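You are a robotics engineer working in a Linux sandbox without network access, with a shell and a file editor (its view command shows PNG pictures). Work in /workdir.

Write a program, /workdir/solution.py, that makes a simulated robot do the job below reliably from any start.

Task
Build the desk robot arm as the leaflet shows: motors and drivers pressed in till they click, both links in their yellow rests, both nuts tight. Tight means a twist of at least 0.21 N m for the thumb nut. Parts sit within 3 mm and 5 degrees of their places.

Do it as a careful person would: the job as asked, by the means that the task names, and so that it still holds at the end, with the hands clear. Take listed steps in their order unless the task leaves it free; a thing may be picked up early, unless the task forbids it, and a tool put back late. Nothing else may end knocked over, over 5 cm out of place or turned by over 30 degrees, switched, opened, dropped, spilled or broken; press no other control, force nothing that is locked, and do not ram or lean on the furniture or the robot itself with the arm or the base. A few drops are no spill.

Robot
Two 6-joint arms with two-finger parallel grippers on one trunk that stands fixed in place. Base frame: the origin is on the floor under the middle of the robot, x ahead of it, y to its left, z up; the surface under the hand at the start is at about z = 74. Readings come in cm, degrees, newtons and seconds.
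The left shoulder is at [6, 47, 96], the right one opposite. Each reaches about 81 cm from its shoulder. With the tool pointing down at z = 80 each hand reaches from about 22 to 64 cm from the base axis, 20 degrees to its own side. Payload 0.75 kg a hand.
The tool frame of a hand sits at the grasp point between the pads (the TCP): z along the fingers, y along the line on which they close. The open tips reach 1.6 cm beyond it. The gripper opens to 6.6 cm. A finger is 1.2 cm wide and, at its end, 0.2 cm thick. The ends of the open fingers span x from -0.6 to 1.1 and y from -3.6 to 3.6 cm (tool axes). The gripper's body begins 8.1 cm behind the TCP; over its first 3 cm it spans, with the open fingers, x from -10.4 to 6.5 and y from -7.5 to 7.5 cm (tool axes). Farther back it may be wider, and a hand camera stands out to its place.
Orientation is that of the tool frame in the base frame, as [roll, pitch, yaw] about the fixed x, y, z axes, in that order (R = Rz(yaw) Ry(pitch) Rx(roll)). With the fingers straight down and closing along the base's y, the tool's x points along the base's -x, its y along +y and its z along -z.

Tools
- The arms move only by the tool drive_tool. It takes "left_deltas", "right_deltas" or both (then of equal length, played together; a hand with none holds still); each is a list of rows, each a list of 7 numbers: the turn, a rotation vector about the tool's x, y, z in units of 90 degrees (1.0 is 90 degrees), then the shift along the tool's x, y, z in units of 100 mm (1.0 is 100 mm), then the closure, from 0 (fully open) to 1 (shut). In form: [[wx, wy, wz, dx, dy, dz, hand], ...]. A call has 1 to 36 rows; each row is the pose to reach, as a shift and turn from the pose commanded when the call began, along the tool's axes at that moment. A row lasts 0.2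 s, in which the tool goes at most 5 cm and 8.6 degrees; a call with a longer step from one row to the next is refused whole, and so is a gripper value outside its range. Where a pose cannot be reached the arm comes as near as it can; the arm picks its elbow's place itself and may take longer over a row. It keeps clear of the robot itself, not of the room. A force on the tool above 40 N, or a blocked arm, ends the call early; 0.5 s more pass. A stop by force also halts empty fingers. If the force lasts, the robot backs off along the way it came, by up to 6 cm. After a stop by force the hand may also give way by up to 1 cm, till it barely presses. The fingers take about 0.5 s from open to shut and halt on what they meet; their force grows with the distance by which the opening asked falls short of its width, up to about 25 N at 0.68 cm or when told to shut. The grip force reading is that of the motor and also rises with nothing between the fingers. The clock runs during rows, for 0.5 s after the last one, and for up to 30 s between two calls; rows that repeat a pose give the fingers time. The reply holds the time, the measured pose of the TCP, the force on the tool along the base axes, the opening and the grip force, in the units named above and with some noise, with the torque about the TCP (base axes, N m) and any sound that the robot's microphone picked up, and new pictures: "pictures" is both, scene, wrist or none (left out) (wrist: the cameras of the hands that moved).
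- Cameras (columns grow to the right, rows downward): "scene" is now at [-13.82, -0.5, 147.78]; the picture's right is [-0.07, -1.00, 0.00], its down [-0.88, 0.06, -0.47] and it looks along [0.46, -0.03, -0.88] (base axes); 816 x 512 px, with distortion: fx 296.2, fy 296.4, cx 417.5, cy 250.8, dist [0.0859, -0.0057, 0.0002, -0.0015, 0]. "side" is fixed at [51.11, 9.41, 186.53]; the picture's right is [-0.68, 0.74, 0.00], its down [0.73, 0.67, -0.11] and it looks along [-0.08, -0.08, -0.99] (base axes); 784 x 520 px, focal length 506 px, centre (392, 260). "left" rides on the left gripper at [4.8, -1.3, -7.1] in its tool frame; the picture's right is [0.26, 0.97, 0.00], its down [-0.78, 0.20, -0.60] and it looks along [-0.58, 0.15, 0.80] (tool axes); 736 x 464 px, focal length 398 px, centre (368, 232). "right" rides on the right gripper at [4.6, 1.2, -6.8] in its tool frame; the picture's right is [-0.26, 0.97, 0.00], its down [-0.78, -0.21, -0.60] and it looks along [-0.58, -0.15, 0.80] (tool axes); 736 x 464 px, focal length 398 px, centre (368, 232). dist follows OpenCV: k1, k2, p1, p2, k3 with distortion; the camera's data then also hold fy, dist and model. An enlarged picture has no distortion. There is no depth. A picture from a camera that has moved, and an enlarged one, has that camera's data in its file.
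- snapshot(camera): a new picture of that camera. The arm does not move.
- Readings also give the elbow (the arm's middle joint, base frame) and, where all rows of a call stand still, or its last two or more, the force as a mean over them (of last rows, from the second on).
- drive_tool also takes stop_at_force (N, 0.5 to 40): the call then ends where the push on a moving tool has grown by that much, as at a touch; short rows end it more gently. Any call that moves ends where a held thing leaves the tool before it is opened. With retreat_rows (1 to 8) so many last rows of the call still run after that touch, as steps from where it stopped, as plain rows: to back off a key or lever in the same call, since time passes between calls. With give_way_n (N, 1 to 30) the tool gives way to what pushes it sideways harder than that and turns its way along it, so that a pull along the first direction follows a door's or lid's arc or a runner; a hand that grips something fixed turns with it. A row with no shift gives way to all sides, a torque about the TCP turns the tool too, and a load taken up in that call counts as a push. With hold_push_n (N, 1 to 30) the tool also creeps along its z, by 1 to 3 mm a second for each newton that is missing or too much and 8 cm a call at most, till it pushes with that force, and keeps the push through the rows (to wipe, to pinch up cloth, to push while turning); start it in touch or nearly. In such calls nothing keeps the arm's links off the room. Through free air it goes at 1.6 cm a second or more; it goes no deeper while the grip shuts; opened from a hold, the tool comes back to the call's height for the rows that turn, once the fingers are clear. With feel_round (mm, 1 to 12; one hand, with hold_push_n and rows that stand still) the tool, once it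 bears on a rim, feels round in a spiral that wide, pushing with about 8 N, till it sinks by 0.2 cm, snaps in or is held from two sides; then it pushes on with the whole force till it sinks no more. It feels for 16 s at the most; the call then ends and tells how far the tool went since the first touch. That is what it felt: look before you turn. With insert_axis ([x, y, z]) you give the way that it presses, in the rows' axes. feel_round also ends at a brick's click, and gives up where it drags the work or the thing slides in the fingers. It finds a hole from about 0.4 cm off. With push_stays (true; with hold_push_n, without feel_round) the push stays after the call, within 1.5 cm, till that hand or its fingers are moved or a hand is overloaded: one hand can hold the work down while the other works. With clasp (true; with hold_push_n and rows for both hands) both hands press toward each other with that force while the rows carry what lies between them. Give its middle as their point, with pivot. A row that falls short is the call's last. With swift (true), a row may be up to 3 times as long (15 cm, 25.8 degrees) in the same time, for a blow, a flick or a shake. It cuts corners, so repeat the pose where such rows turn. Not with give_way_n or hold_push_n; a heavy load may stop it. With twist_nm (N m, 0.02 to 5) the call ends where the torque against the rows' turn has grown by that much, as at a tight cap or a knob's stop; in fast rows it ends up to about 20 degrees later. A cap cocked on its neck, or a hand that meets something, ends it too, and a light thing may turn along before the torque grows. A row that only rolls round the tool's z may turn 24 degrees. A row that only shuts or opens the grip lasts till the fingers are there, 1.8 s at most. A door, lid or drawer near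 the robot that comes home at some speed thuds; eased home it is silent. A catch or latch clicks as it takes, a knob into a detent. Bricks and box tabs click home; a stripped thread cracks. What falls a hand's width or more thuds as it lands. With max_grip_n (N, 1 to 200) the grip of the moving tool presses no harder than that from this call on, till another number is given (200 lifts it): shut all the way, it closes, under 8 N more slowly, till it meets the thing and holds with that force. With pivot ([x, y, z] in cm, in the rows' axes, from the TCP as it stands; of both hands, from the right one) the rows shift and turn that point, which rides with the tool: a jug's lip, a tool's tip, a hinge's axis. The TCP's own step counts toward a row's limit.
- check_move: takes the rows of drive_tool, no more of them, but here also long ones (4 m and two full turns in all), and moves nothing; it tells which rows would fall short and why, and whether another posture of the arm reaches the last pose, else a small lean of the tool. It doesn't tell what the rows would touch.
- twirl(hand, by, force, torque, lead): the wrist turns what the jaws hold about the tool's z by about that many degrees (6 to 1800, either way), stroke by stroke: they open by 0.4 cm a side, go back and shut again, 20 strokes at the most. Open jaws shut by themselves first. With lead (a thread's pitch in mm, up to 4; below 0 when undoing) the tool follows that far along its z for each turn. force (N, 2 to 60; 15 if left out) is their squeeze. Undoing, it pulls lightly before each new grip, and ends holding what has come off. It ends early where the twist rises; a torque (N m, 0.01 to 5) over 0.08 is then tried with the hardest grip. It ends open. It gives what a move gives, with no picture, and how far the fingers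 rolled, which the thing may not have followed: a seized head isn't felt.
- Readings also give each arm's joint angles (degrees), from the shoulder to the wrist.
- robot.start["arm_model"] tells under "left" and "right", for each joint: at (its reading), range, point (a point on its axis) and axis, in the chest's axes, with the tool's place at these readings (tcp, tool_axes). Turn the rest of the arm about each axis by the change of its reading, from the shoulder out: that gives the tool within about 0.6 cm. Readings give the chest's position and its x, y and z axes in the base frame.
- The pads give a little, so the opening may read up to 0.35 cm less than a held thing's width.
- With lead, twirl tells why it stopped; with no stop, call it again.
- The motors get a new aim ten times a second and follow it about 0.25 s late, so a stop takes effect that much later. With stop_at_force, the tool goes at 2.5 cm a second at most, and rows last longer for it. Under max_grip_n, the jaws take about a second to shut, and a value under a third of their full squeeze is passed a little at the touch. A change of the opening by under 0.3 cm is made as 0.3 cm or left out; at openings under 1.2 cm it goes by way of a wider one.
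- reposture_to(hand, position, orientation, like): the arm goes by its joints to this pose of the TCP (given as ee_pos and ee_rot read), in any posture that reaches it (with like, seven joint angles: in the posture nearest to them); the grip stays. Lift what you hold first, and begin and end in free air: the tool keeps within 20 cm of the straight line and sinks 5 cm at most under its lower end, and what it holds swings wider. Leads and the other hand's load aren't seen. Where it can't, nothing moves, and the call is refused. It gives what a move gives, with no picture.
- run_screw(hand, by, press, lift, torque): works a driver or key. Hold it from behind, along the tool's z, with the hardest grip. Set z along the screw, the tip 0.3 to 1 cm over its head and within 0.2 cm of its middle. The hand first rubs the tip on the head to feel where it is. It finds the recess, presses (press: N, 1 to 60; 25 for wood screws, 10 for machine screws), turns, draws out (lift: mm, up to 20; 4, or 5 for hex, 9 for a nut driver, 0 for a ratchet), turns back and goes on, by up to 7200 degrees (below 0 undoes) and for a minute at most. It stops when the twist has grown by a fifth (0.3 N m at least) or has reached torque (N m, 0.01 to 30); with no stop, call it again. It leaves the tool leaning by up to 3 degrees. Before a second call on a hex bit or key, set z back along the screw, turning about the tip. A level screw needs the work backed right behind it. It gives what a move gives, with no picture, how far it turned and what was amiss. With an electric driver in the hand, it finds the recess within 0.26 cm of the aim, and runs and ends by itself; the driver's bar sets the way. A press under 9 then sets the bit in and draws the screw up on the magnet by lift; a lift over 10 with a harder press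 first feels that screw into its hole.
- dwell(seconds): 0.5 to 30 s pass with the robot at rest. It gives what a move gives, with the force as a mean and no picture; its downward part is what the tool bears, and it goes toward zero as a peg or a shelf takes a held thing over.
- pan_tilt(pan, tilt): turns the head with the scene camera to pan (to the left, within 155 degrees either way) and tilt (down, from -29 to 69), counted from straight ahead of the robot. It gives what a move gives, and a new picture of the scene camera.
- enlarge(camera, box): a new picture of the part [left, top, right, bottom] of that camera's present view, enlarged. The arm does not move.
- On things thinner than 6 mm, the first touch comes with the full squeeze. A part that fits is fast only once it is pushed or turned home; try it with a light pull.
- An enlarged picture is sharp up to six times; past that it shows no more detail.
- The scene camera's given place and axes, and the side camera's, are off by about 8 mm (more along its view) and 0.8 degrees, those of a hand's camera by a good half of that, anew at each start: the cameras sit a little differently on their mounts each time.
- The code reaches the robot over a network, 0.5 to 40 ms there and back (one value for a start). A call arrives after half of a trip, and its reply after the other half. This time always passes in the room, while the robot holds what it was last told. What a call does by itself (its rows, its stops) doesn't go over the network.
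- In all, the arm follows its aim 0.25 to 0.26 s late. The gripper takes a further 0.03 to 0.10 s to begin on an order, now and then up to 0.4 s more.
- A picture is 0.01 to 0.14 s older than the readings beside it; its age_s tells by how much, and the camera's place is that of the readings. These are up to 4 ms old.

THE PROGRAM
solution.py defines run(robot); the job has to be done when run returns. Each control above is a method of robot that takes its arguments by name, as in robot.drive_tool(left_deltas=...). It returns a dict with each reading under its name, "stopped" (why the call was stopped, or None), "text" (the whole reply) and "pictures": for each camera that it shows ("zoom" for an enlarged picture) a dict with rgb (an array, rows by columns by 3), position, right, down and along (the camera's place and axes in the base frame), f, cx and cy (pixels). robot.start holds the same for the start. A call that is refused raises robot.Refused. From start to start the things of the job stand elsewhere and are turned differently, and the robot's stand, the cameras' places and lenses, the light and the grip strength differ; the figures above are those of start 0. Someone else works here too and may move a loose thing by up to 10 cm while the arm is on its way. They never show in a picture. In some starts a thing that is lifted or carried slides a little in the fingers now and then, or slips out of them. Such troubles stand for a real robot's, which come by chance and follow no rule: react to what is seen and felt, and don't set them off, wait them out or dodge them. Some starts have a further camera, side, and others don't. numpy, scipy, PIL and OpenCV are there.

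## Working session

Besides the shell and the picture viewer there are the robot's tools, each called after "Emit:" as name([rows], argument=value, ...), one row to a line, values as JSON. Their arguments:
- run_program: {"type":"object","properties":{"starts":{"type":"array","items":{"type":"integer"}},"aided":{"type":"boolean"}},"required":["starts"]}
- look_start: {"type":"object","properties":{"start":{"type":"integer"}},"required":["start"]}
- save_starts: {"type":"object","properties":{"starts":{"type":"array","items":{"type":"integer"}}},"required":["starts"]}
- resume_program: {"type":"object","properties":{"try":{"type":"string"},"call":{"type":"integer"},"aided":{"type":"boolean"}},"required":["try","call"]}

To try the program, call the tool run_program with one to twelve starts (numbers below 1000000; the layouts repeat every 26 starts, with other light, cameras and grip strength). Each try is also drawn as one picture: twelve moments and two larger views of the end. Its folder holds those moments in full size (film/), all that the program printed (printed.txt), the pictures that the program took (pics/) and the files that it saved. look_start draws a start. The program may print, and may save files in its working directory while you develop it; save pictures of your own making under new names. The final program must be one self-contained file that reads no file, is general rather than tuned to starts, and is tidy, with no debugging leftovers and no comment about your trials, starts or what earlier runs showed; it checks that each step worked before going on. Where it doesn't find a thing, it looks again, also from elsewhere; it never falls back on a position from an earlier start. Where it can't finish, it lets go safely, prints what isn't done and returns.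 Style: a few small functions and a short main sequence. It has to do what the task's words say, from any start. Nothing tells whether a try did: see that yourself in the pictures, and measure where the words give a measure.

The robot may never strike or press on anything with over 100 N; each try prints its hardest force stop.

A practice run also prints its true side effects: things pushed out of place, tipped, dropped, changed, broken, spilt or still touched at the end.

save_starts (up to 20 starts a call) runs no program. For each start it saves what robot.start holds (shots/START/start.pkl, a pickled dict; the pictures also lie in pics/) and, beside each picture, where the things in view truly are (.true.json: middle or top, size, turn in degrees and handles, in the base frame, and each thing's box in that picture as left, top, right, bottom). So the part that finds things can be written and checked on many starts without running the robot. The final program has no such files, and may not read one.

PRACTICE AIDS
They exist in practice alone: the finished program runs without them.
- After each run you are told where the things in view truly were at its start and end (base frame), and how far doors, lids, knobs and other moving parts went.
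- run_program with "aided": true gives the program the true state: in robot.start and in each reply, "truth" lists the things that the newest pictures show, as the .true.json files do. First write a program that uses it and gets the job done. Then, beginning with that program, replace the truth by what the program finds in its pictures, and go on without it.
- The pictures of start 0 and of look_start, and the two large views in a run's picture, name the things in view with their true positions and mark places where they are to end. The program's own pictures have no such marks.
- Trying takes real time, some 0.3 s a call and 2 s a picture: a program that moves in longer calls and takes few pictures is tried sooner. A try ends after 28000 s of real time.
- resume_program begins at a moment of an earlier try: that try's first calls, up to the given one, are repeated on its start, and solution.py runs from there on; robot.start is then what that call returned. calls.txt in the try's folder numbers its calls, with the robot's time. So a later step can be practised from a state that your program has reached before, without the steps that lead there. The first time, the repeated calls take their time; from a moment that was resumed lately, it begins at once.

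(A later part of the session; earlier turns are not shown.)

Emit:
run_program(starts=[151,155,133,138,131,134,142,150,152,130,132,154])

```text
start 151: the program ran to its end; ended at 421 s after 301 calls; force stops 0; side effects: none; picture: runs/035_start151/film.png
truly, at the start (base frame, cm): arm base middle [48.5, -2.0, 78.7], turned -90.0 degrees; upper arm link middle [55.5, 36.2, 78.0], turned -175.0 degrees; forearm link middle [52.7, -28.0, 75.0], turned -102.0 degrees; ball bearing middle [42.1, 34.2, 74.4], turned -179.0 degrees; large gear middle [29.0, 18.2, 74.9], turned 91.0 degrees; small gear middle [43.1, 24.2, 74.8], turned -123.0 degrees; ball bearing middle [41.3, -46.3, 74.4], turned 105.0 degrees; large gear middle [34.1, -11.1, 74.9], turned 77.0 degrees; small gear middle [34.0, -29.5, 74.8], turned 180.0 degrees; suction cup middle [27.1, -5.2, 75.2], turned -148.0 degrees; guide bush middle [59.5, -18.1, 75.2], turned -158.0 degrees; lift rod middle [60.2, -45.9, 80.2], turned -66.0 degrees; tall motor middle [35.2, 7.2, 77.1], turned 19.0 degrees; short motor middle [39.3, -31.5, 76.4], turned -6.0 degrees; thumb nut middle [57.6, 16.7, 74.8], turned 167.0 degrees; motor driver middle [61.0, 1.0, 75.2], turned 90.0 degrees
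truly, at the end (base frame, cm): arm base middle [37.1, -1.7, 78.7], turned -88.0 degrees; upper arm link middle [55.5, 36.2, 78.0], turned -175.0 degrees; forearm link middle [52.7, -28.0, 75.0], turned -102.0 degrees; ball bearing middle [42.1, 34.2, 74.4], turned -179.0 degrees; large gear middle [29.0, 18.2, 74.9], turned 91.0 degrees; small gear middle [43.1, 24.2, 74.8], turned -123.0 degrees; ball bearing middle [41.3, -46.3, 74.4], turned 105.0 degrees; large gear middle [36.7, -38.8, 74.9], turned 45.0 degrees; small gear middle [34.0, -29.5, 74.8], turned 180.0 degrees; suction cup middle [35.0, -13.1, 76.6], turned -148.0 degrees; guide bush middle [59.5, -18.1, 75.2], turned -158.0 degrees; lift rod middle [60.2, -45.9, 80.2], turned -66.0 degrees; tall motor middle [51.2, 21.4, 77.1], turned 61.0 degrees; short motor middle [39.3, -31.5, 76.4], turned -6.0 degrees; thumb nut middle [57.6, 16.7, 74.8], turned 167.0 degrees; motor driver middle [61.0, 1.0, 75.2], turned 90.0 degrees
again: there is no way to move the block
again: there is no way to move the block
again: there is no way to move the block
again: there is no way to move the block
again: there is no way to move the block
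Stopped: too many tries
built 2 cpu 79

start 155: the program ran to its end; ended at 1687 s after 1350 calls; force stops 0; side effects: none; picture: runs/035_start155/film.png
truly, at the start (base frame, cm): arm base middle [46.8, -2.2, 78.7], turned -88.0 degrees; upper arm link middle [52.7, 36.4, 78.0], turned 152.0 degrees; forearm link middle [51.2, -23.3, 75.0], turned 180.0 degrees; ball bearing middle [59.1, 5.8, 74.4], turned -156.0 degrees; large gear middle [31.1, 4.7, 74.9], turned 174.0 degrees; small gear middle [33.3, 33.3, 74.8], turned -164.0 degrees; ball bearing middle [61.5, -41.4, 74.4], turned 166.0 degrees; large gear middle [32.0, -26.8, 74.9], turned -106.0 degrees; small gear middle [61.1, -17.0, 74.8], turned 114.0 degrees; suction cup middle [28.3, -5.7, 75.2], turned 130.0 degrees; guide bush middle [33.2, -16.6, 75.2], turned -72.0 degrees; lift rod middle [49.0, -44.0, 80.2], turned -80.0 degrees; tall motor middle [52.4, 26.5, 77.1], turned -30.0 degrees; short motor middle [59.9, -7.6, 76.4], turned -115.0 degrees; thumb nut middle [36.9, 22.1, 74.8], turned 51.0 degrees; motor driver middle [65.0, 19.4, 75.2], turned 23.0 degrees
truly, at the end (base frame, cm): arm base middle [36.8, -2.2, 78.7], turned -90.0 degrees; upper arm link middle [36.7, 1.1, 82.9], turned -61.0 degrees; forearm link middle [36.9, -8.9, 83.5], turned -120.0 degrees; ball bearing middle [39.7, -4.1, 82.0], turned 157.0 degrees; large gear middle [33.8, 6.3, 81.2], turned -178.0 degrees; small gear middle [33.8, 9.9, 81.2], turned 163.0 degrees; ball bearing middle [33.8, 6.2, 78.4], turned -156.0 degrees; large gear middle [39.7, -4.1, 84.7], turned -66.0 degrees; small gear middle [37.9, -0.9, 84.7], turned 143.0 degrees; suction cup middle [34.2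, -13.7, 76.6], turned 125.0 degrees; guide bush middle [34.2, -13.7, 83.6], turned -77.0 degrees; lift rod middle [34.3, -13.7, 82.4], turned -46.0 degrees; tall motor middle [33.8, 9.9, 78.6], turned 90.0 degrees; short motor middle [37.9, -1.0, 82.8], turned -149.0 degrees; thumb nut middle [33.8, 6.3, 82.9], turned -116.0 degrees; motor driver middle [32.1, -6.2, 76.8], turned 90.0 degrees
again: the bearing slipped out of the fingers
built 17 cpu 103

start 133: the program ran to its end; ended at 1574 s after 1218 calls; force stops 0; side effects: none; picture: runs/035_start133/film.png
truly, at the start (base frame, cm): arm base middle [52.8, 2.5, 78.7], turned -84.0 degrees; upper arm link middle [36.5, 43.1, 78.0], turned -66.0 degrees; forearm link middle [63.4, -28.0, 75.0], turned -166.0 degrees; ball bearing middle [65.5, 26.4, 74.4], turned 88.0 degrees; large gear middle [35.7, 26.2, 74.9], turned -125.0 degrees; small gear middle [49.6, 35.0, 74.8], turned 32.0 degrees; ball bearing middle [39.4, -13.4, 74.4], turned -50.0 degrees; large gear middle [37.8, -45.7, 74.9], turned -63.0 degrees; small gear middle [47.8, -17.2, 74.8], turned 141.0 degrees; suction cup middle [31.2, -12.9, 75.2], turned 106.0 degrees; guide bush middle [44.3, 23.4, 75.2], turned 105.0 degrees; lift rod middle [48.3, -30.8, 80.2], turned -116.0 degrees; tall motor middle [45.6, 40.9, 77.1], turned 139.0 degrees; short motor middle [40.7, -3.1, 76.4], turned 82.0 degrees; thumb nut middle [51.3, 28.5, 74.8], turned 140.0 degrees; motor driver middle [64.6, 4.1, 75.2], turned 44.0 degrees
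truly, at the end (base frame, cm): arm base middle [36.6, -1.7, 78.7], turned -92.0 degrees; upper arm link middle [36.7, 1.5, 82.9], turned -62.0 degrees; forearm link middle [36.6, -8.5, 83.5], turned -121.0 degrees; ball bearing middle [33.8, 6.9, 78.4], turned 46.0 degrees; large gear middle [33.8, 6.8, 81.2], turned -122.0 degrees; small gear middle [34.0, 10.5, 81.2], turned 14.0 degrees; ball bearing middle [39.5, -3.7, 82.0], turned -30.0 degrees; large gear middle [39.5, -3.8, 84.7], turned -2.0 degrees; small gear middle [37.8, -0.5, 84.7], turned 132.0 degrees; suction cup middle [33.7, -13.1, 76.6], turned 104.0 degrees; guide bush middle [33.7, -13.1, 83.6], turned -85.0 degrees; lift rod middle [33.7, -13.1, 82.4], turned -92.0 degrees; tall motor middle [34.0, 10.5, 78.6], turned 88.0 degrees; short motor middle [37.8, -0.6, 82.8], turned 118.0 degrees; thumb nut middle [33.9, 6.8, 82.9], turned -62.0 degrees; motor driver middle [31.9, -5.6, 76.8], turned -92.0 degrees
built 17 cpu 102

start 138: the program ran to its end; ended at 1804 s after 1360 calls; force stops 0; side effects: none; picture: runs/035_start138/film.png
truly, at the start (base frame, cm): arm base middle [49.6, 14.9, 78.7], turned -87.0 degrees; upper arm link middle [52.4, 53.8, 78.0], turned -59.0 degrees; forearm link middle [51.1, -19.1, 75.0], turned -164.0 degrees; ball bearing middle [61.6, 51.6, 74.4], turned 67.0 degrees; large gear middle [34.7, 25.9, 74.9], turned 114.0 degrees; small gear middle [68.5, 43.9, 74.8], turned -50.0 degrees; ball bearing middle [47.0, -39.1, 74.4], turned -19.0 degrees; large gear middle [36.0, -16.0, 74.9], turned -179.0 degrees; small gear middle [52.9, -9.2, 74.8], turned 74.0 degrees; suction cup middle [38.5, 5.1, 75.2], turned -31.0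 degrees; guide bush middle [34.7, -22.8, 75.2], turned -128.0 degrees; lift rod middle [56.2, -29.1, 80.2], turned -128.0 degrees; tall motor middle [58.5, 37.9, 77.1], turned -123.0 degrees; short motor middle [64.3, -25.2, 76.4], turned -174.0 degrees; thumb nut middle [42.3, 46.5, 74.8], turned -97.0 degrees; motor driver middle [43.2, 34.8, 75.2], turned 124.0 degrees
truly, at the end (base frame, cm): arm base middle [36.3, -1.4, 78.7], turned -93.0 degrees; upper arm link middle [36.4, 1.9, 82.9], turned -63.0 degrees; forearm link middle [36.3, -8.1, 83.5], turned -122.0 degrees; ball bearing middle [33.6, 7.2, 78.4], turned 97.0 degrees; large gear middle [33.7, 7.2, 81.2], turned 115.0 degrees; small gear middle [33.8, 10.9, 81.2], turned -105.0 degrees; ball bearing middle [39.2, -3.4, 82.0], turned 28.0 degrees; large gear middle [39.2, -3.4, 84.7], turned -176.0 degrees; small gear middle [37.5, -0.2, 84.7], turned 59.0 degrees; suction cup middle [33.3, -12.7, 76.6], turned 158.0 degrees; guide bush middle [33.3, -12.7, 83.6], turned -122.0 degrees; lift rod middle [33.3, -12.6, 82.4], turned 88.0 degrees; tall motor middle [33.8, 10.9, 78.6], turned 177.0 degrees; short motor middle [37.5, -0.2, 82.8], turned -62.0 degrees; thumb nut middle [33.6, 7.2, 82.9], turned 0.0 degrees; motor driver middle [31.5, -5.2, 76.8], turned 87.0 degrees
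again: the short motor slipped out of the fingers
built 17 cpu 120

start 131: the program ran to its end; ended at 2134 s after 1624 calls; force stops 0; side effects: none; picture: runs/035_start131/film.png
truly, at the start (base frame, cm): arm base middle [57.1, 1.3, 78.7], turned 102.0 degrees; upper arm link middle [66.1, 32.6, 78.0], turned 18.0 degrees; forearm link middle [46.0, -42.9, 75.0], turned 95.0 degrees; ball bearing middle [32.0, 11.4, 74.4], turned -22.0 degrees; large gear middle [36.6, 23.0, 74.9], turned 56.0 degrees; small gear middle [51.2, 22.0, 74.8], turned 180.0 degrees; ball bearing middle [75.3, -43.8, 74.4], turned 66.0 degrees; large gear middle [64.3, -35.4, 74.9], turned 14.0 degrees; small gear middle [34.8, 0.2, 74.8], turned 84.0 degrees; suction cup middle [43.5, -5.9, 75.2], turned -152.0 degrees; guide bush middle [45.4, -25.0, 75.2], turned 40.0 degrees; lift rod middle [56.0, -37.9, 80.2], turned -74.0 degrees; tall motor middle [67.0, 41.5, 77.1], turned 89.0 degrees; short motor middle [55.5, -25.9, 76.4], turned 89.0 degrees; thumb nut middle [40.3, 13.4, 74.8], turned 89.0 degrees; motor driver middle [50.4, 28.8, 75.2], turned 126.0 degrees
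truly, at the end (base frame, cm): arm base middle [37.1, -11.3, 78.7], turned 86.0 degrees; upper arm link middle [36.9, -14.6, 82.9], turned 116.0 degrees; forearm link middle [37.3, -4.6, 83.5], turned 56.0 degrees; ball bearing middle [39.4, -20.0, 78.4], turned -49.0 degrees; large gear middle [39.5, -19.9, 81.2], turned 2.0 degrees; small gear middle [39.2, -23.6, 81.2], turned 145.0 degrees; ball bearing middle [34.2, -9.1, 82.0], turned 163.0 degrees; large gear middle [34.2, -9.2, 84.7], turned 112.0 degrees; small gear middle [35.8, -12.5, 84.7], turned 47.0 degrees; suction cup middle [40.4, -0.1, 76.6], turned 111.0 degrees; guide bush middle [40.3, -0.1, 83.6], turned 40.0 degrees; lift rod middle [40.3, 0.0, 82.4], turned 131.0 degrees; tall motor middle [39.2, -23.6, 78.6], turned -4.0 degrees; short motor middle [35.8, -12.4, 82.8], turned -154.0 degrees; thumb nut middle [34.2, -9.2, 86.4], turned 73.0 degrees; motor driver middle [41.6, -12.8, 76.8], turned -94.0 degrees
built 17 cpu 126

start 134: the program ran to its end; ended at 1659 s after 1225 calls; force stops 0; side effects: none; picture: runs/035_start134/film.png
truly, at the start (base frame, cm): arm base middle [51.9, -1.0, 78.7], turned 85.0 degrees; upper arm link middle [60.0, 42.8, 78.0], turned 2.0 degrees; forearm link middle [34.8, -41.5, 75.0], turned 164.0 degrees; ball bearing middle [27.7, 19.3, 74.4], turned 19.0 degrees; large gear middle [48.8, 34.0, 74.9], turned -41.0 degrees; small gear middle [35.6, -4.7, 74.8], turned -153.0 degrees; ball bearing middle [33.2, -10.6, 74.4], turned 147.0 degrees; large gear middle [50.0, -53.1, 74.9], turned -178.0 degrees; small gear middle [36.4, 10.3, 74.8], turned -83.0 degrees; suction cup middle [35.3, 3.5, 75.2], turned -23.0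 degrees; guide bush middle [28.9, -24.9, 75.2], turned -69.0 degrees; lift rod middle [57.2, -33.9, 80.2], turned -88.0 degrees; tall motor middle [50.0, 19.5, 77.1], turned 171.0 degrees; short motor middle [36.7, -23.1, 76.4], turned -52.0 degrees; thumb nut middle [29.5, 36.4, 74.8], turned 79.0 degrees; motor driver middle [42.7, 40.8, 75.2], turned 94.0 degrees
truly, at the end (base frame, cm): arm base middle [38.0, -10.3, 78.7], turned 86.0 degrees; upper arm link middle [37.8, -13.6, 82.9], turned 116.0 degrees; forearm link middle [38.2, -3.7, 83.5], turned 56.0 degrees; ball bearing middle [35.1, -8.2, 82.0], turned 80.0 degrees; large gear middle [35.1, -8.2, 84.7], turned -68.0 degrees; small gear middle [40.2, -22.6, 81.2], turned -170.0 degrees; ball bearing middle [40.4, -19.1, 78.4], turned 125.0 degrees; large gear middle [40.4, -19.0, 81.2], turned -123.0 degrees; small gear middle [36.8, -11.5, 84.7], turned 108.0 degrees; suction cup middle [41.3, 0.9, 76.6], turned 140.0 degrees; guide bush middle [41.3, 1.0, 83.6], turned -52.0 degrees; lift rod middle [41.3, 1.0, 82.4], turned 116.0 degrees; tall motor middle [40.2, -22.7, 78.6], turned -94.0 degrees; short motor middle [36.7, -11.5, 82.8], turned 26.0 degrees; thumb nut middle [35.2, -8.2, 86.4], turned 13.0 degrees; motor driver middle [42.9, -6.7, 76.8], turned 86.0 degrees
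again: the driver is not where it was
built 17 cpu 105

start 142: the program ran to its end; ended at 2406 s after 1886 calls; force stops 0; side effects: none; picture: runs/035_start142/film.png
truly, at the start (base frame, cm): arm base middle [54.9, -3.9, 78.7], turned 96.0 degrees; upper arm link middle [51.5, 42.0, 78.0], turned 116.0 degrees; forearm link middle [65.0, -32.4, 75.0], turned 156.0 degrees; ball bearing middle [41.6, 13.0, 74.4], turned -140.0 degrees; large gear middle [57.9, 29.7, 74.9], turned 95.0 degrees; small gear middle [33.1, 6.6, 74.8], turned 105.0 degrees; ball bearing middle [39.5, -8.0, 74.4], turned 81.0 degrees; large gear middle [45.9, -30.7, 74.9], turned -2.0 degrees; small gear middle [43.0, -1.1, 74.8], turned -68.0 degrees; suction cup middle [34.1, -0.5, 75.2], turned 13.0 degrees; guide bush middle [46.7, 16.9, 75.2], turned -68.0 degrees; lift rod middle [52.3, -50.1, 80.2], turned -92.0 degrees; tall motor middle [53.2, 19.7, 77.1], turned 48.0 degrees; short motor middle [73.2, -43.0, 76.4], turned -111.0 degrees; thumb nut middle [70.6, 37.3, 74.8], turned 55.0 degrees; motor driver middle [34.3, -13.5, 75.2], turned 175.0 degrees
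truly, at the end (base frame, cm): arm base middle [37.5, -11.2, 78.7], turned 86.0 degrees; upper arm link middle [37.3, -14.5, 82.9], turned 116.0 degrees; forearm link middle [37.7, -4.5, 83.5], turned 56.0 degrees; ball bearing middle [34.7, -9.1, 82.0], turned -171.0 degrees; large gear middle [34.7, -9.1, 84.7], turned 51.0 degrees; small gear middle [36.3, -12.4, 84.7], turned -72.0 degrees; ball bearing middle [39.9, -19.9, 78.4], turned 77.0 degrees; large gear middle [39.9, -19.9, 81.2], turned -6.0 degrees; small gear middle [39.6, -23.5, 81.2], turned -75.0 degrees; suction cup middle [40.8, 0.1, 76.6], turned 149.0 degrees; guide bush middle [40.8, 0.1, 83.6], turned -88.0 degrees; lift rod middle [40.7, 0.1, 82.4], turned 150.0 degrees; tall motor middle [39.7, -23.5, 78.6], turned -4.0 degrees; short motor middle [36.3, -12.4, 82.8], turned 26.0 degrees; thumb nut middle [34.7, -9.1, 86.4], turned 38.0 degrees; motor driver middle [42.0, -12.7, 76.8], turned 86.0 degrees
again: the fingers did not close on the driver as they should
again: the driver is not where it was
again: the driver is not where it was
again: the rod has swung round in the fingers
built 17 cpu 141

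start 150: the program ran to its end; ended at 2083 s after 1593 calls; force stops 0; side effects: none; picture: runs/035_start150/film.png
truly, at the start (base frame, cm): arm base middle [54.6, 2.9, 78.7], turned 89.0 degrees; upper arm link middle [56.0, 33.5, 78.0], turned 61.0 degrees; forearm link middle [49.4, -26.1, 75.0], turned 69.0 degrees; ball bearing middle [46.2, 50.4, 74.4], turned 163.0 degrees; large gear middle [36.9, 34.1, 74.9], turned -80.0 degrees; small gear middle [51.0, 45.7, 74.8], turned 88.0 degrees; ball bearing middle [32.2, -32.9, 74.4], turned 106.0 degrees; large gear middle [74.1, -36.0, 74.9], turned 118.0 degrees; small gear middle [31.0, -12.9, 74.8], turned -48.0 degrees; suction cup middle [47.2, 25.4, 75.2], turned -140.0 degrees; guide bush middle [27.7, -28.0, 75.2], turned -166.0 degrees; lift rod middle [48.6, -39.6, 80.2], turned -58.0 degrees; tall motor middle [39.0, 12.2, 77.1], turned 82.0 degrees; short motor middle [43.2, 2.3, 76.4], turned 176.0 degrees; thumb nut middle [43.8, 40.9, 74.8], turned 33.0 degrees; motor driver middle [28.8, 14.8, 75.2], turned 52.0 degrees
truly, at the end (base frame, cm): arm base middle [37.1, -10.9, 78.7], turned 86.0 degrees; upper arm link middle [36.9, -14.1, 82.9], turned 116.0 degrees; forearm link middle [37.4, -4.1, 83.5], turned 56.0 degrees; ball bearing middle [34.3, -8.7, 82.0], turned 81.0 degrees; large gear middle [34.3, -8.7, 84.7], turned -129.0 degrees; small gear middle [35.9, -12.0, 84.7], turned -127.0 degrees; ball bearing middle [39.6, -19.6, 78.4], turned 123.0 degrees; large gear middle [39.5, -19.5, 81.2], turned 176.0 degrees; small gear middle [39.3, -23.2, 81.2], turned -49.0 degrees; suction cup middle [40.4, 0.3, 76.6], turned -45.0 degrees; guide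 bush middle [40.5, 0.3, 83.6], turned 164.0 degrees; lift rod middle [40.4, 0.3, 82.4], turned 172.0 degrees; tall motor middle [39.3, -23.2, 78.6], turned -4.0 degrees; short motor middle [35.9, -12.0, 82.8], turned -154.0 degrees; thumb nut middle [34.3, -8.7, 86.4], turned -165.0 degrees; motor driver middle [41.6, -12.4, 76.8], turned -94.0 degrees
again: the nut slipped out of the fingers
again: the small gear is not where it was
again: the forearm link slipped out of the fingers
again: the forearm link slipped out of the fingers
again: the forearm link slipped out of the fingers
built 17 cpu 148

start 152: the program ran to its end; ended at 1912 s after 1404 calls; force stops 0; side effects: none; picture: runs/035_start152/film.png
truly, at the start (base frame, cm): arm base middle [59.2, -15.2, 78.7], turned 85.0 degrees; upper arm link middle [36.8, 22.8, 78.0], turned -140.0 degrees; forearm link middle [48.4, -51.3, 75.0], turned 97.0 degrees; ball bearing middle [65.3, 12.3, 74.4], turned -110.0 degrees; large gear middle [56.5, 32.6, 74.9], turned -171.0 degrees; small gear middle [39.0, 7.2, 74.8], turned -54.0 degrees; ball bearing middle [34.3, -8.9, 74.4], turned -107.0 degrees; large gear middle [33.3, -39.3, 74.9], turned 111.0 degrees; small gear middle [41.2, -40.1, 74.8], turned -127.0 degrees; suction cup middle [33.8, -16.5, 75.2], turned -41.0 degrees; guide bush middle [50.2, -37.9, 75.2], turned -83.0 degrees; lift rod middle [70.9, -49.4, 80.2], turned -119.0 degrees; tall motor middle [47.0, 38.8, 77.1], turned -50.0 degrees; short motor middle [56.9, -35.5, 76.4], turned 161.0 degrees; thumb nut middle [63.9, 21.3, 74.8], turned -163.0 degrees; motor driver middle [34.7, 33.7, 75.2], turned 39.0 degrees
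truly, at the end (base frame, cm): arm base middle [37.1, -12.8, 78.7], turned 88.0 degrees; upper arm link middle [37.0, -16.1, 82.9], turned 118.0 degrees; forearm link middle [37.2, -6.1, 83.5], turned 58.0 degrees; ball bearing middle [39.9, -21.4, 78.4], turned -138.0 degrees; large gear middle [34.2, -10.8, 84.7], turned 179.0 degrees; small gear middle [36.0, -14.1, 84.7], turned -82.0 degrees; ball bearing middle [34.2, -10.8, 82.0], turned -118.0 degrees; large gear middle [39.9, -21.4, 81.2], turned 119.0 degrees; small gear middle [39.8, -25.0, 81.2], turned -108.0 degrees; suction cup middle [40.0, -1.5, 76.6], turned 108.0 degrees; guide bush middle [50.2, -37.9, 75.2], turned -83.0 degrees; lift rod middle [70.9, -49.4, 80.2], turned -119.0 degrees; tall motor middle [39.8, -25.0, 78.6], turned -92.0 degrees; short motor middle [35.9, -14.0, 82.8], turned -62.0 degrees; thumb nut middle [39.9, -21.4, 82.9], turned 155.0 degrees; motor driver middle [41.7, -14.2, 76.8], turned -92.0 degrees
again: the driver is not where it was
again: the fingers did not close on the driver as they should
Not done: the shoulder nut does not feel tight.
again: the nut slipped out of the fingers
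again: the elbow nut is not to be seen
again: the elbow nut is not to be seen
again: the elbow nut is not to be seen
again: the elbow nut is not to be seen
again: the elbow nut is not to be seen
Stopped: too many tries
built 14 cpu 135

start 130: the program ran to its end; ended at 1516 s after 1169 calls; force stops 0; side effects: none; picture: runs/035_start130/film.png
truly, at the start (base frame, cm): arm base middle [50.3, 0.5, 78.7], turned -94.0 degrees; upper arm link middle [67.9, 28.3, 78.0], turned 121.0 degrees; forearm link middle [33.8, -33.0, 75.0], turned -104.0 degrees; ball bearing middle [53.4, 43.4, 74.4], turned -86.0 degrees; large gear middle [33.7, 29.6, 74.9], turned 90.0 degrees; small gear middle [36.8, 8.9, 74.8], turned -77.0 degrees; ball bearing middle [56.8, -22.5, 74.4], turned 69.0 degrees; large gear middle [44.3, -27.6, 74.9], turned -169.0 degrees; small gear middle [32.1, -5.5, 74.8], turned -11.0 degrees; suction cup middle [32.8, 14.7, 75.2], turned 9.0 degrees; guide bush middle [38.6, -14.8, 75.2], turned -81.0 degrees; lift rod middle [59.9, -34.0, 80.2], turned -90.0 degrees; tall motor middle [53.2, 19.0, 77.1], turned 177.0 degrees; short motor middle [51.3, -23.8, 76.4], turned 125.0 degrees; thumb nut middle [66.4, 39.4, 74.8], turned 83.0 degrees; motor driver middle [29.7, 1.6, 75.2], turned -31.0 degrees
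truly, at the end (base frame, cm): arm base middle [37.3, -1.7, 78.7], turned -90.0 degrees; upper arm link middle [37.4, 1.5, 82.9], turned -60.0 degrees; forearm link middle [37.6, -8.4, 83.5], turned -120.0 degrees; ball bearing middle [34.3, 6.8, 78.4], turned -142.0 degrees; large gear middle [34.4, 6.7, 81.2], turned 54.0 degrees; small gear middle [34.3, 10.4, 81.2], turned -65.0 degrees; ball bearing middle [40.4, -3.6, 82.0], turned 90.0 degrees; large gear middle [40.4, -3.6, 84.7], turned -119.0 degrees; small gear middle [38.5, -0.5, 84.7], turned -19.0 degrees; suction cup middle [34.9, -13.2, 76.6], turned 61.0 degrees; guide bush middle [34.9, -13.1, 83.6], turned -84.0 degrees; lift rod middle [34.9, -13.2, 82.4], turned -59.0 degrees; tall motor middle [34.4, 10.4, 78.6], turned -90.0 degrees; short motor middle [38.5, -0.5, 82.8], turned -150.0 degrees; thumb nut middle [34.3, 6.8, 82.9], turned -166.0 degrees; motor driver middle [32.7, -5.7, 76.8], turned -90.0 degrees
built 17 cpu 93

start 132: the program ran to its end; ended at 1497 s after 1118 calls; force stops 0; side effects: none; picture: runs/035_start132/film.png
truly, at the start (base frame, cm): arm base middle [48.0, 3.5, 78.7], turned -97.0 degrees; upper arm link middle [50.6, 35.0, 78.0], turned 168.0 degrees; forearm link middle [72.0, -44.2, 75.0], turned -55.0 degrees; ball bearing middle [53.4, 42.0, 74.4], turned 84.0 degrees; large gear middle [28.7, 33.8, 74.9], turned -136.0 degrees; small gear middle [64.4, 34.4, 74.8], turned -78.0 degrees; ball bearing middle [50.0, -21.9, 74.4], turned -48.0 degrees; large gear middle [38.0, -34.4, 74.9], turned 16.0 degrees; small gear middle [33.9, -12.1, 74.8], turned -19.0 degrees; suction cup middle [28.7, 22.7, 75.2], turned -33.0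 degrees; guide bush middle [54.0, 25.7, 75.2], turned -153.0 degrees; lift rod middle [64.8, -27.0, 80.2], turned -87.0 degrees; tall motor middle [62.3, -5.8, 77.1], turned -180.0 degrees; short motor middle [43.6, -26.2, 76.4], turned 80.0 degrees; thumb nut middle [33.4, 14.1, 74.8], turned -44.0 degrees; motor driver middle [46.4, 51.4, 75.2], turned 71.0 degrees
truly, at the end (base frame, cm): arm base middle [37.5, -1.7, 78.7], turned -90.0 degrees; upper arm link middle [37.4, 1.7, 82.9], turned -60.0 degrees; forearm link middle [35.4, -5.4, 85.0], turned -159.0 degrees; ball bearing middle [34.4, 6.8, 78.4], turned 25.0 degrees; large gear middle [34.4, 6.9, 81.2], turned 178.0 degrees; small gear middle [34.4, 10.5, 81.2], turned -131.0 degrees; ball bearing middle [40.5, -3.5, 82.0], turned -39.0 degrees; large gear middle [38.0, -34.4, 74.9], turned 16.0 degrees; small gear middle [29.9, -33.1, 74.8], turned -31.0 degrees; suction cup middle [35.0, -13.1, 76.6], turned 21.0 degrees; guide bush middle [54.0, 25.7, 75.2], turned -153.0 degrees; lift rod middle [64.8, -27.0, 80.2], turned -87.0 degrees; tall motor middle [34.4, 10.5, 78.6], turned -90.0 degrees; short motor middle [38.6, -0.4, 82.8], turned -150.0 degrees; thumb nut middle [34.4, 6.8, 82.9], turned 140.0 degrees; motor driver middle [32.9, -0.5, 76.8], turned 90.0 degrees
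again: the tall motor has swung round in the fingers
again: the short motor is not where it was
again: the forearm link has swung round in the fingers
again: the forearm link slipped out of the fingers
again: the forearm link is not to be seen
again: the forearm link is not to be seen
again: the forearm link is not to be seen
Stopped: too many tries
built 11 cpu 110

start 154: the program crashed; ended at 1909 s after 1555 calls; force stops 0; side effects: none; picture: runs/035_start154/film.png
truly, at the start (base frame, cm): arm base middle [54.7, 2.9, 78.7], turned -79.0 degrees; upper arm link middle [64.1, 41.8, 78.0], turned -123.0 degrees; forearm link middle [76.0, -26.3, 75.0], turned 67.0 degrees; ball bearing middle [51.3, 40.6, 74.4], turned 104.0 degrees; large gear middle [33.7, 34.0, 74.9], turned -91.0 degrees; small gear middle [47.1, 35.0, 74.8], turned -117.0 degrees; ball bearing middle [40.8, -3.8, 74.4], turned 6.0 degrees; large gear middle [38.5, -32.0, 74.9], turned -118.0 degrees; small gear middle [48.5, -22.9, 74.8], turned -106.0 degrees; suction cup middle [38.4, 7.1, 75.2], turned 135.0 degrees; guide bush middle [50.4, 25.3, 75.2], turned -95.0 degrees; lift rod middle [60.1, -32.2, 80.2], turned -71.0 degrees; tall motor middle [60.5, 26.2, 77.1], turned 36.0 degrees; short motor middle [66.2, -40.0, 76.4], turned -87.0 degrees; thumb nut middle [35.4, 22.0, 74.8], turned 97.0 degrees; motor driver middle [33.5, -12.2, 75.2], turned -96.0 degrees
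truly, at the end (base frame, cm): arm base middle [37.2, -1.8, 78.7], turned -92.0 degrees; upper arm link middle [37.3, 1.5, 82.9], turned -62.0 degrees; forearm link middle [37.2, -8.5, 83.5], turned -122.0 degrees; ball bearing middle [34.5, 6.7, 78.4], turned 46.0 degrees; large gear middle [34.5, 6.8, 81.2], turned -125.0 degrees; small gear middle [34.7, 10.4, 81.2], turned -135.0 degrees; ball bearing middle [40.2, -3.8, 82.0], turned 23.0 degrees; large gear middle [40.1, -3.8, 84.7], turned -57.0 degrees; small gear middle [38.4, -0.6, 84.7], turned -114.0 degrees; suction cup middle [34.3, -13.2, 76.6], turned 108.0 degrees; guide bush middle [42.2, 27.5, 75.2], turned -95.0 degrees; lift rod middle [60.1, -47.8, 80.2], turned -88.0 degrees; tall motor middle [34.7, 10.4, 78.6], turned -2.0 degrees; short motor middle [38.4, -0.6, 82.8], turned 118.0 degrees; thumb nut middle [34.5, 6.8, 82.9], turned 33.0 degrees; motor driver middle [32.5, -5.7, 76.8], turned -92.0 degrees
again: the forearm link slipped out of the fingers
again: the bush does not go in
again: the bush does not go in
WATCHDOG
```

```bash
cd /workdir; for d in runs/035_*; do echo $d $(stat -c %y $d/state_ready.pkl | cut -c12-19) $(stat -c %y $d/log.txt | cut -c12-19); done; echo; tail -22 runs/035_start151/log.txt | cut -c1-140 | head -12; echo; grep -A400 "===== forearm" runs/035_start132/log.txt | grep -v " land \| low " | cut -c1-150 | head -50
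```

```text
runs/035_start130 14:46:21 15:29:31
runs/035_start131 14:45:39 15:44:52
runs/035_start132 14:45:56 15:25:29
runs/035_start133 14:47:37 15:33:17
runs/035_start134 14:46:40 15:35:16
runs/035_start138 14:45:41 15:39:27
runs/035_start142 14:46:43 16:05:08
runs/035_start150 14:45:44 15:56:11
runs/035_start151 14:47:17 14:55:54
runs/035_start152 14:47:24 15:34:34
runs/035_start154 14:46:30 16:13:30
runs/035_start155 14:47:36 15:38:03

260 386     land -0.40 [-0.06  0.01 -0.29] 2.40
261 387     pressed 14 78.45 [3.3, 6.2, 6.8] 
262 389     pressed 22 78.40 [-0.2, 0.5, 18.7] 
263 390    !! heard: snap
263 390     pressed 30 78.27 [2.8, 4.5, 29.7] heard: snap
264 391   KIN [-0.11  0.06 -0.02]
265 392   load 0.98 66 [ 0.06 -0.01 -0.03 -0.06 -1.64  0.19]
265 392   base 0.75 176 [-0.05 -0.03 -0.03]
265 392   PLACE [ 0.02  0.09 -0.02] 1.35
270 397   base 0.82 531 [0.07 0.01 0.02]
270 397   CHECK first driver 0.96 98 [ 0.01  0.06  0.03  1.26 -0.41 -0.34]
271 398 ===== second driver cpu 62.43

908 1186 ===== forearm link cpu 89.31
908 1186 take forearm link right 16 [ 68.02 -39.32]
913 1194   seen 0.72 151 [ 0.34  0.15 -0.3  -0.14  0.01  0.03]
915 1196   seen 0.76 142 [ 0.02  0.05 -0.03 -0.16  0.12 -0.04]
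923 1208   load 0.70 135 [ 0.09  0.04 -0.11  1.24 16.18 -0.48]
923 1208   base 0.66 286 [-0.01  0.08  0.01]
923 1208   part upper link 0.63 173 [-0.01  0.    0.    0.01 -0.01  0.01]
928 1218   load 0.77 133 [-0.03  0.02  0.02 -0.97  0.57 -0.8 ]
933 1224 AGAIN the forearm link has swung round in the fingers
941 1228 survey [36.7 -1.7] -89.98 []
941 1228 take forearm link right 16 [ 68.32 -39.34]
944 1238   seen 0.69 137 [ 0.51  0.29 -0.27 -0.18 -0.39 -0.11]
946 1240   seen 0.72 138 [-0.01  0.01 -0.05 -0.22  0.17  0.17]
958 1255   load 0.68 120 [-0.02  0.03 -0.09  0.32 11.54 -0.61]
958 1255   base 0.70 299 [0.02 0.02 0.  ]
958 1255   part upper link 0.61 174 [ 0.01  0.    0.   -0.01 -0.01  0.07]
958 1255   HOP forearm link right 16 (0, 0) 22.68
969 1272     jiggled [ 0.16 -0.09  2.05] 0.33
976 1283     jiggled [-0.06  0.23  0.5 ] -2.05
979 1286   load 0.27 119 [ 0.21  0.04 -0.   -0.17  1.65 -0.63]
979 1286   base 0.42 307 [0.05 0.11 0.03]
979 1286   part upper link 0.59 112 [-0.01  0.01  0.    0.04 -0.02  0.02]
979 1286   PROBE forearm link right kin [-0.02  0.25  0.33] seen [-0.13  0.29  0.3 ] tilt 0.16 ahead [ 0.33 -0.83]
982 1291   load 0.38 121 [ 0.21  0.01 -0.04  0.02  3.23  0.04]
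982 1291   base 0.60 158 [-0.25 -0.    0.01]
982 1291   part upper link 0.68 60 [-0.01  0.   -0.   -0.02  0.    0.01]
982 1291   HOP forearm link right 16 (0, 0) 1.26
984 1292    !! right hand out of reach, approached as far as the arm can: row 2 (row 2: the arm is stretched; short by 0.5 cm and 1.0 degrees)
998 1311     jiggled [-0.04 -0.03  0.33] -1.08
1001 1313   load 0.24 117 [ 0.05 -0.01  0.07 -0.1  -0.68 -1.11]
1001 1313   base 0.46 304 [0.05 0.07 0.  ]
1001 1313   part upper link 0.59 109 [ 0.   -0.01 -0.01  0.01  0.03  0.05]
1001 1313   PROBE forearm link right kin [0.03 0.01 0.31] seen [-0.03  0.09  0.32] tilt 0.81 ahead [ 0.33 -0.83]
1004 1317   load 0.31 142 [ 0.15  0.04 -0.11  0.43  8.58 -1.24]
1004 1317   base 0.57 166 [0.1  0.37 0.01]
1004 1317   part upper link 0.55 64 [-0.04  0.   -0.01  0.    0.02  0.06]
1004 1317   HOP forearm link right 16 (1, 0) 4.76
1009 1322   load 0.28 141 [ 0.13  0.03 -0.09  0.56  8.14 -0.7 ]
1009 1322   base 0.56 169 [-0.07 -0.    0.01]
1009 1322   part upper link 0.69 71 [-0.03  0.   -0.    0.    0.01  0.08]
1009 1322   PROBE forearm link right kin [ 0.13 -0.1   5.6 ] seen [ 0.09 -0.25  5.55] tilt 1.64 ahead [ 0.31 -0.82]
1011 1324    !! right hand out of reach, approached as far as the arm can: row 1 (row 1: the arm is stretched; short by 0.9 cm and 2.0 degrees)
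1012 1324   load 0.37 155 [ 0.29 -0.    0.13  0.94 28.27  1.78]
1012 1324   base 0.59 165 [-0.02 -0.06  0.01]
1012 1324   part upper link 0.56 73 [-0.03  0.01 -0.   -0.    0.01  0.12]
1012 1324   HOP forearm link right 16 (-1, 0) 0.00
1017 1329   load 0.30 141 [ 0.15  0.04 -0.11  0.73  8.25 -0.36]
1017 1329   base 0.60 170 [0.05 0.01 0.01]
1017 1329   part upper link 0.62 77 [-0.04  0.   -0.   -0.02  0.02  0.07]
1017 1329   PROBE forearm link right kin [-0.09 -0.02  6.25] seen [-0.05  0.05  6.31] tilt 2.48 ahead [ 0.31 -0.82]
```

```bash
cd /workdir; grep -A400 "===== shoulder nut" runs/035_start152/log.txt | sed '/===== elbow bearing/q' | cut -c1-130; grep -A60 "===== elbow nut" runs/035_start152/log.txt | cut -c1-150 | head -36; echo; grep -A400 "===== bush" runs/035_start154/log.txt | grep "HOP\|PROBE\|take\|AGAIN\|part \|base " | cut -c1-150 | head -30
```

```text
742 1004 ===== shoulder nut cpu 91.44
742 1004 take nut right 0 [ 57.06 -44.65]
745 1009   seen 0.85 84 [ 0.16 -0.22 -0.05 -0.11 -0.17  0.  ]
747 1011   seen 0.81 85 [-0.01 -0.02 -0.02 -0.07 -0.1   0.  ]
754 1020   load 0.87 63 [ 0.05 -0.08 -0.07  0.03 -1.2  -0.71]
754 1020   base 0.64 530 [-0.05 -0.06  0.04]
754 1020   part upper link 0.69 323 [-0.    0.    0.02  0.01 -0.05  0.01]
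754 1020   HOP shoulder nut right 0 (0, 0) 85.07
757 1023     land 0.58 [0.13 0.08 0.58] 0.50
758 1024     land 0.43 [0.12 0.08 0.55] 0.30
759 1024     land 0.28 [0.03 0.   0.32] 2.30
760 1025     land 0.08 [-0.04  0.01  0.  ] 2.30
761 1026     land -0.12 [-0.07  0.09 -0.13] 2.30
762 1027     land -0.32 [-0.09  0.07 -0.22] 4.60
763 1027     land -0.52 [-0.08  0.07 -0.22] 9.30
766 1032     stroke 135.02 [-0.35  0.08  1.16] 2.70 False
850 1125 AGAIN the nut slipped out of the fingers
866 1148   identify nut [62.91 22.45] [(0, np.float64(0.91)), (90, np.float64(0.66)), (180, np.float64(0.48))]
866 1148 survey [ 37.53 -12.02] 89.85 ['nut']
866 1148 shift to [33. 12.]
866 1148 take nut left 16 [63.5  22.63]
869 1153   seen 0.86 86 [ 0.01  0.07 -0.04  0.05 -0.12  0.  ]
871 1155   seen 0.89 85 [ 0.02  0.01  0.02  0.07 -0.07  0.  ]
882 1167   load 0.94 65 [ 0.03  0.04  0.23  0.13 -0.31  0.33]
887 1173 shift to [ 54. -27.]
887 1173 take nut right 22 [33.17 12.14]
892 1186   seen 0.65 85 [-0.07  0.01 -0.17  0.08 -0.03  0.  ]
894 1188   seen 0.89 85 [ 0.15 -0.07 -0.19 -0.06  0.09 -0.  ]
902 1200   load 0.95 63 [ 0.11 -0.08 -0.08 -0.16 -0.04 -0.7 ]
907 1206 take nut right 0 [ 54.12 -27.02]
910 1210   seen 0.86 84 [-0.12  0.02 -0.07 -0.01 -0.15 -0.  ]
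912 1212   seen 0.90 84 [-0.01 -0.01 -0.03 -0.09 -0.14  0.  ]
920 1221   load 0.87 62 [-0.07 -0.08 -0.07  0.09 -0.46 -0.7 ]
920 1221   base 0.60 458 [ 0.01 -0.04  0.03]
920 1221   part upper link 0.64 242 [-0.   -0.    0.02  0.01 -0.08  0.06]
920 1221   HOP shoulder nut right 0 (0, 0) 86.17
923 1223     land 0.67 [ 0.08 -0.02  0.67] 0.90
924 1224     land 0.52 [ 0.09 -0.02  0.62] 2.90
925 1225     land 0.37 [0.17 0.05 0.27] 1.90
926 1226     land 0.22 [0.06 0.12 0.2 ] 1.10
927 1226     land 0.20 [0.01 0.09 0.15] 1.40
928 1227     land 0.00 [-0.08 -0.01  0.11] 1.00
929 1228     land -0.20 [-0.08 -0.12 -0.15] 2.30
930 1228     land -0.40 [ 0.02 -0.07 -0.2 ] 7.50
931 1229     land -0.60 [ 0.12  0.05 -0.66] 2.40
934 1233     stroke 134.92 [-0.18 -0.1   0.55] 2.67 False
943 1249     stroke 134.89 [-0.19  0.07  0.79] 2.64 False
952 1263     stroke 135.13 [-0.17 -0.11  0.86] 2.67 False
960 1276     stroke 134.64 [-0.18 -0.11  0.77] 2.70 False
969 1291     stroke 134.80 [-0.12  0.36  0.42] 2.58 False
978 1306     stroke 134.86 [-0.14  0.12  0.4 ] 2.58 False
987 1321     stroke 135.06 [-0.18 -0.25  0.24] 2.58 False
995 1334     stroke 134.97 [-0.18 -0.1   0.14] 2.58 False
1002 1344    STOP drive_tool stopped in row 5 (right hand): the torque grew by the amount asked
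1002 1344     stroke -89.04 [ 0.19 -0.18  0.16] 2.61 True
1009 1351     twists [0.2, 0.22, 0.29, 0.11, 0.34, 0.38, 0.43]
1014 1356     stroke -107.72 [-0.1   0.05  0.14] 2.70 True
1021 1362     twists [0.26, 0.22, 0.11, 0.01, 0.11, 0.14, 0.02]
1026 1367     stroke -124.94 [-0.25  0.07  0.1 ] 2.58 True
1033 1374     twists [0.23, 0.34, 0.32, 0.45, 0.48, 0.45, 0.46]
1039 1381   base 0.82 856 [ 0.02  0.07 -0.03]
1039 1381   CHECK shoulder nut 0.98 85 [ 0.07  0.04 -0.15  0.33 -0.4   0.  ]
1040 1382 ===== elbow bearing cpu 100.54
1284 1688 ===== elbow nut cpu 113.17
1288 1697 survey [ 37.49 -12.07] 89.77 ['nut']
1291 1704 survey [ 37.49 -12.07] 89.77 ['nut']
1294 1711 survey [ 37.49 -12.07] 89.77 ['nut']
1297 1718 survey [ 37.49 -12.07] 89.77 ['nut']
1300 1724 survey [ 37.49 -12.07] 89.77 ['nut']
1303 1730 survey [ 37.49 -12.07] 89.77 ['nut']
1303 1730 AGAIN the elbow nut is not to be seen
1311 1734 survey [ 37.51 -12.15] 89.41 ['nut']
1313 1742 survey [ 37.51 -12.15] 89.41 ['nut']
1316 1749 survey [ 37.51 -12.15] 89.41 ['nut']
1319 1756 survey [ 37.51 -12.15] 89.41 ['nut']
1322 1762 survey [ 37.51 -12.15] 89.41 ['nut']
1325 1769 survey [ 37.51 -12.15] 89.41 ['nut']
1328 1775 survey [ 37.51 -12.15] 89.41 ['nut']
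1328 1775 AGAIN the elbow nut is not to be seen
1336 1778 survey [ 37.51 -12.15] 89.41 ['nut']
1338 1787 survey [ 37.51 -12.15] 89.41 ['nut']
1341 1794 survey [ 37.51 -12.15] 89.41 ['nut']
1344 1800 survey [ 37.51 -12.15] 89.41 ['nut']
1347 1807 survey [ 37.51 -12.15] 89.41 ['nut']
1350 1814 survey [ 37.51 -12.15] 89.41 ['nut']
1353 1820 survey [ 37.51 -12.15] 89.41 ['nut']
1353 1820 AGAIN the elbow nut is not to be seen
1361 1823 survey [ 37.51 -12.15] 89.41 ['nut']
1363 1832 survey [ 37.51 -12.15] 89.41 ['nut']
1366 1838 survey [ 37.51 -12.15] 89.41 ['nut']
1369 1845 survey [ 37.51 -12.15] 89.41 ['nut']
1372 1852 survey [ 37.51 -12.15] 89.41 ['nut']
1375 1859 survey [ 37.51 -12.15] 89.41 ['nut']
1378 1864 survey [ 37.51 -12.15] 89.41 ['nut']
1378 1864 AGAIN the elbow nut is not to be seen
1386 1868 survey [ 37.51 -12.15] 89.40 ['nut']
1388 1876 survey [ 37.51 -12.15] 89.40 ['nut']
1391 1883 survey [ 37.51 -12.15] 89.40 ['nut']
1394 1890 survey [ 37.51 -12.15] 89.40 ['nut']

1077 1398 take bush left 0 [50.46 25.14]
1094 1424 take bush left -24 [41.9  27.38]
1109 1447   base 0.62 60 [-0.05 -0.01  0.  ]
1109 1447   part forearm link 0.71 51 [-0.    0.    0.    0.   -0.01 -0.01]
1109 1447   HOP bush left -24 (0, 0) 26.32
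1118 1454   base 0.71 52 [ 0.11 -0.07  0.01]
1118 1454   part forearm link 0.62 41 [-0.01  0.    0.    0.   -0.02 -0.04]
1118 1454   PROBE bush left kin [ 0.08 -0.16  1.79] seen [ 0.11 -0.04  1.77] tilt 0.46 ahead [-0.2  -0.01]
1121 1457   base 0.71 59 [ 0.03 -0.02 -0.  ]
1121 1457   part forearm link 0.64 49 [-0.02 -0.    0.    0.   -0.01  0.03]
1121 1457   HOP bush left -24 (0, 0) 37.26
1131 1465   base 0.70 46 [ 0.03 -0.01  0.01]
1131 1465   part forearm link 0.60 36 [ 0.   -0.01  0.01  0.   -0.02  0.07]
1131 1465   PROBE bush left kin [ 0.17 -0.3   1.6 ] seen [ 0.27 -0.35  1.86] tilt 0.81 ahead [-0.17 -0.04]
1134 1468   base 0.70 53 [-0.07  0.06  0.  ]
1134 1468   part forearm link 0.70 45 [-0.   -0.01  0.   -0.   -0.01  0.07]
1134 1468   HOP bush left -24 (1, 0) 40.68
1150 1487   base 0.60 46 [ 0.13 -0.13  0.  ]
1150 1487   part forearm link 0.64 36 [-0.   -0.    0.    0.   -0.01  0.  ]
1150 1487   PROBE bush left kin [ 0.08 -0.2   0.36] seen [ 0.09 -0.03  0.42] tilt 0.97 ahead [-0.21 -0.02]
1153 1491   base 0.62 58 [0.03 0.02 0.  ]
1153 1491   part forearm link 0.72 49 [-0.   -0.01  0.   -0.   -0.01  0.04]
1153 1491   HOP bush left -24 (-1, 0) 37.12
1169 1509   base 0.72 46 [ 0.11 -0.15  0.  ]
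1169 1509   part forearm link 0.64 36 [-0.   -0.    0.   -0.   -0.01 -0.  ]
1169 1509   PROBE bush left kin [ 0.03 -0.17  0.42] seen [ 0.06 -0.04  0.42] tilt 0.58 ahead [-0.21 -0.01]
1172 1513   base 0.63 59 [ 0.03 -0.08  0.  ]
1172 1513   part forearm link 0.68 50 [-0.    0.    0.    0.   -0.01 -0.02]
1172 1513   HOP bush left -24 (0, 1) 37.13
1187 1530   base 0.82 47 [ 0.03 -0.05  0.  ]
```

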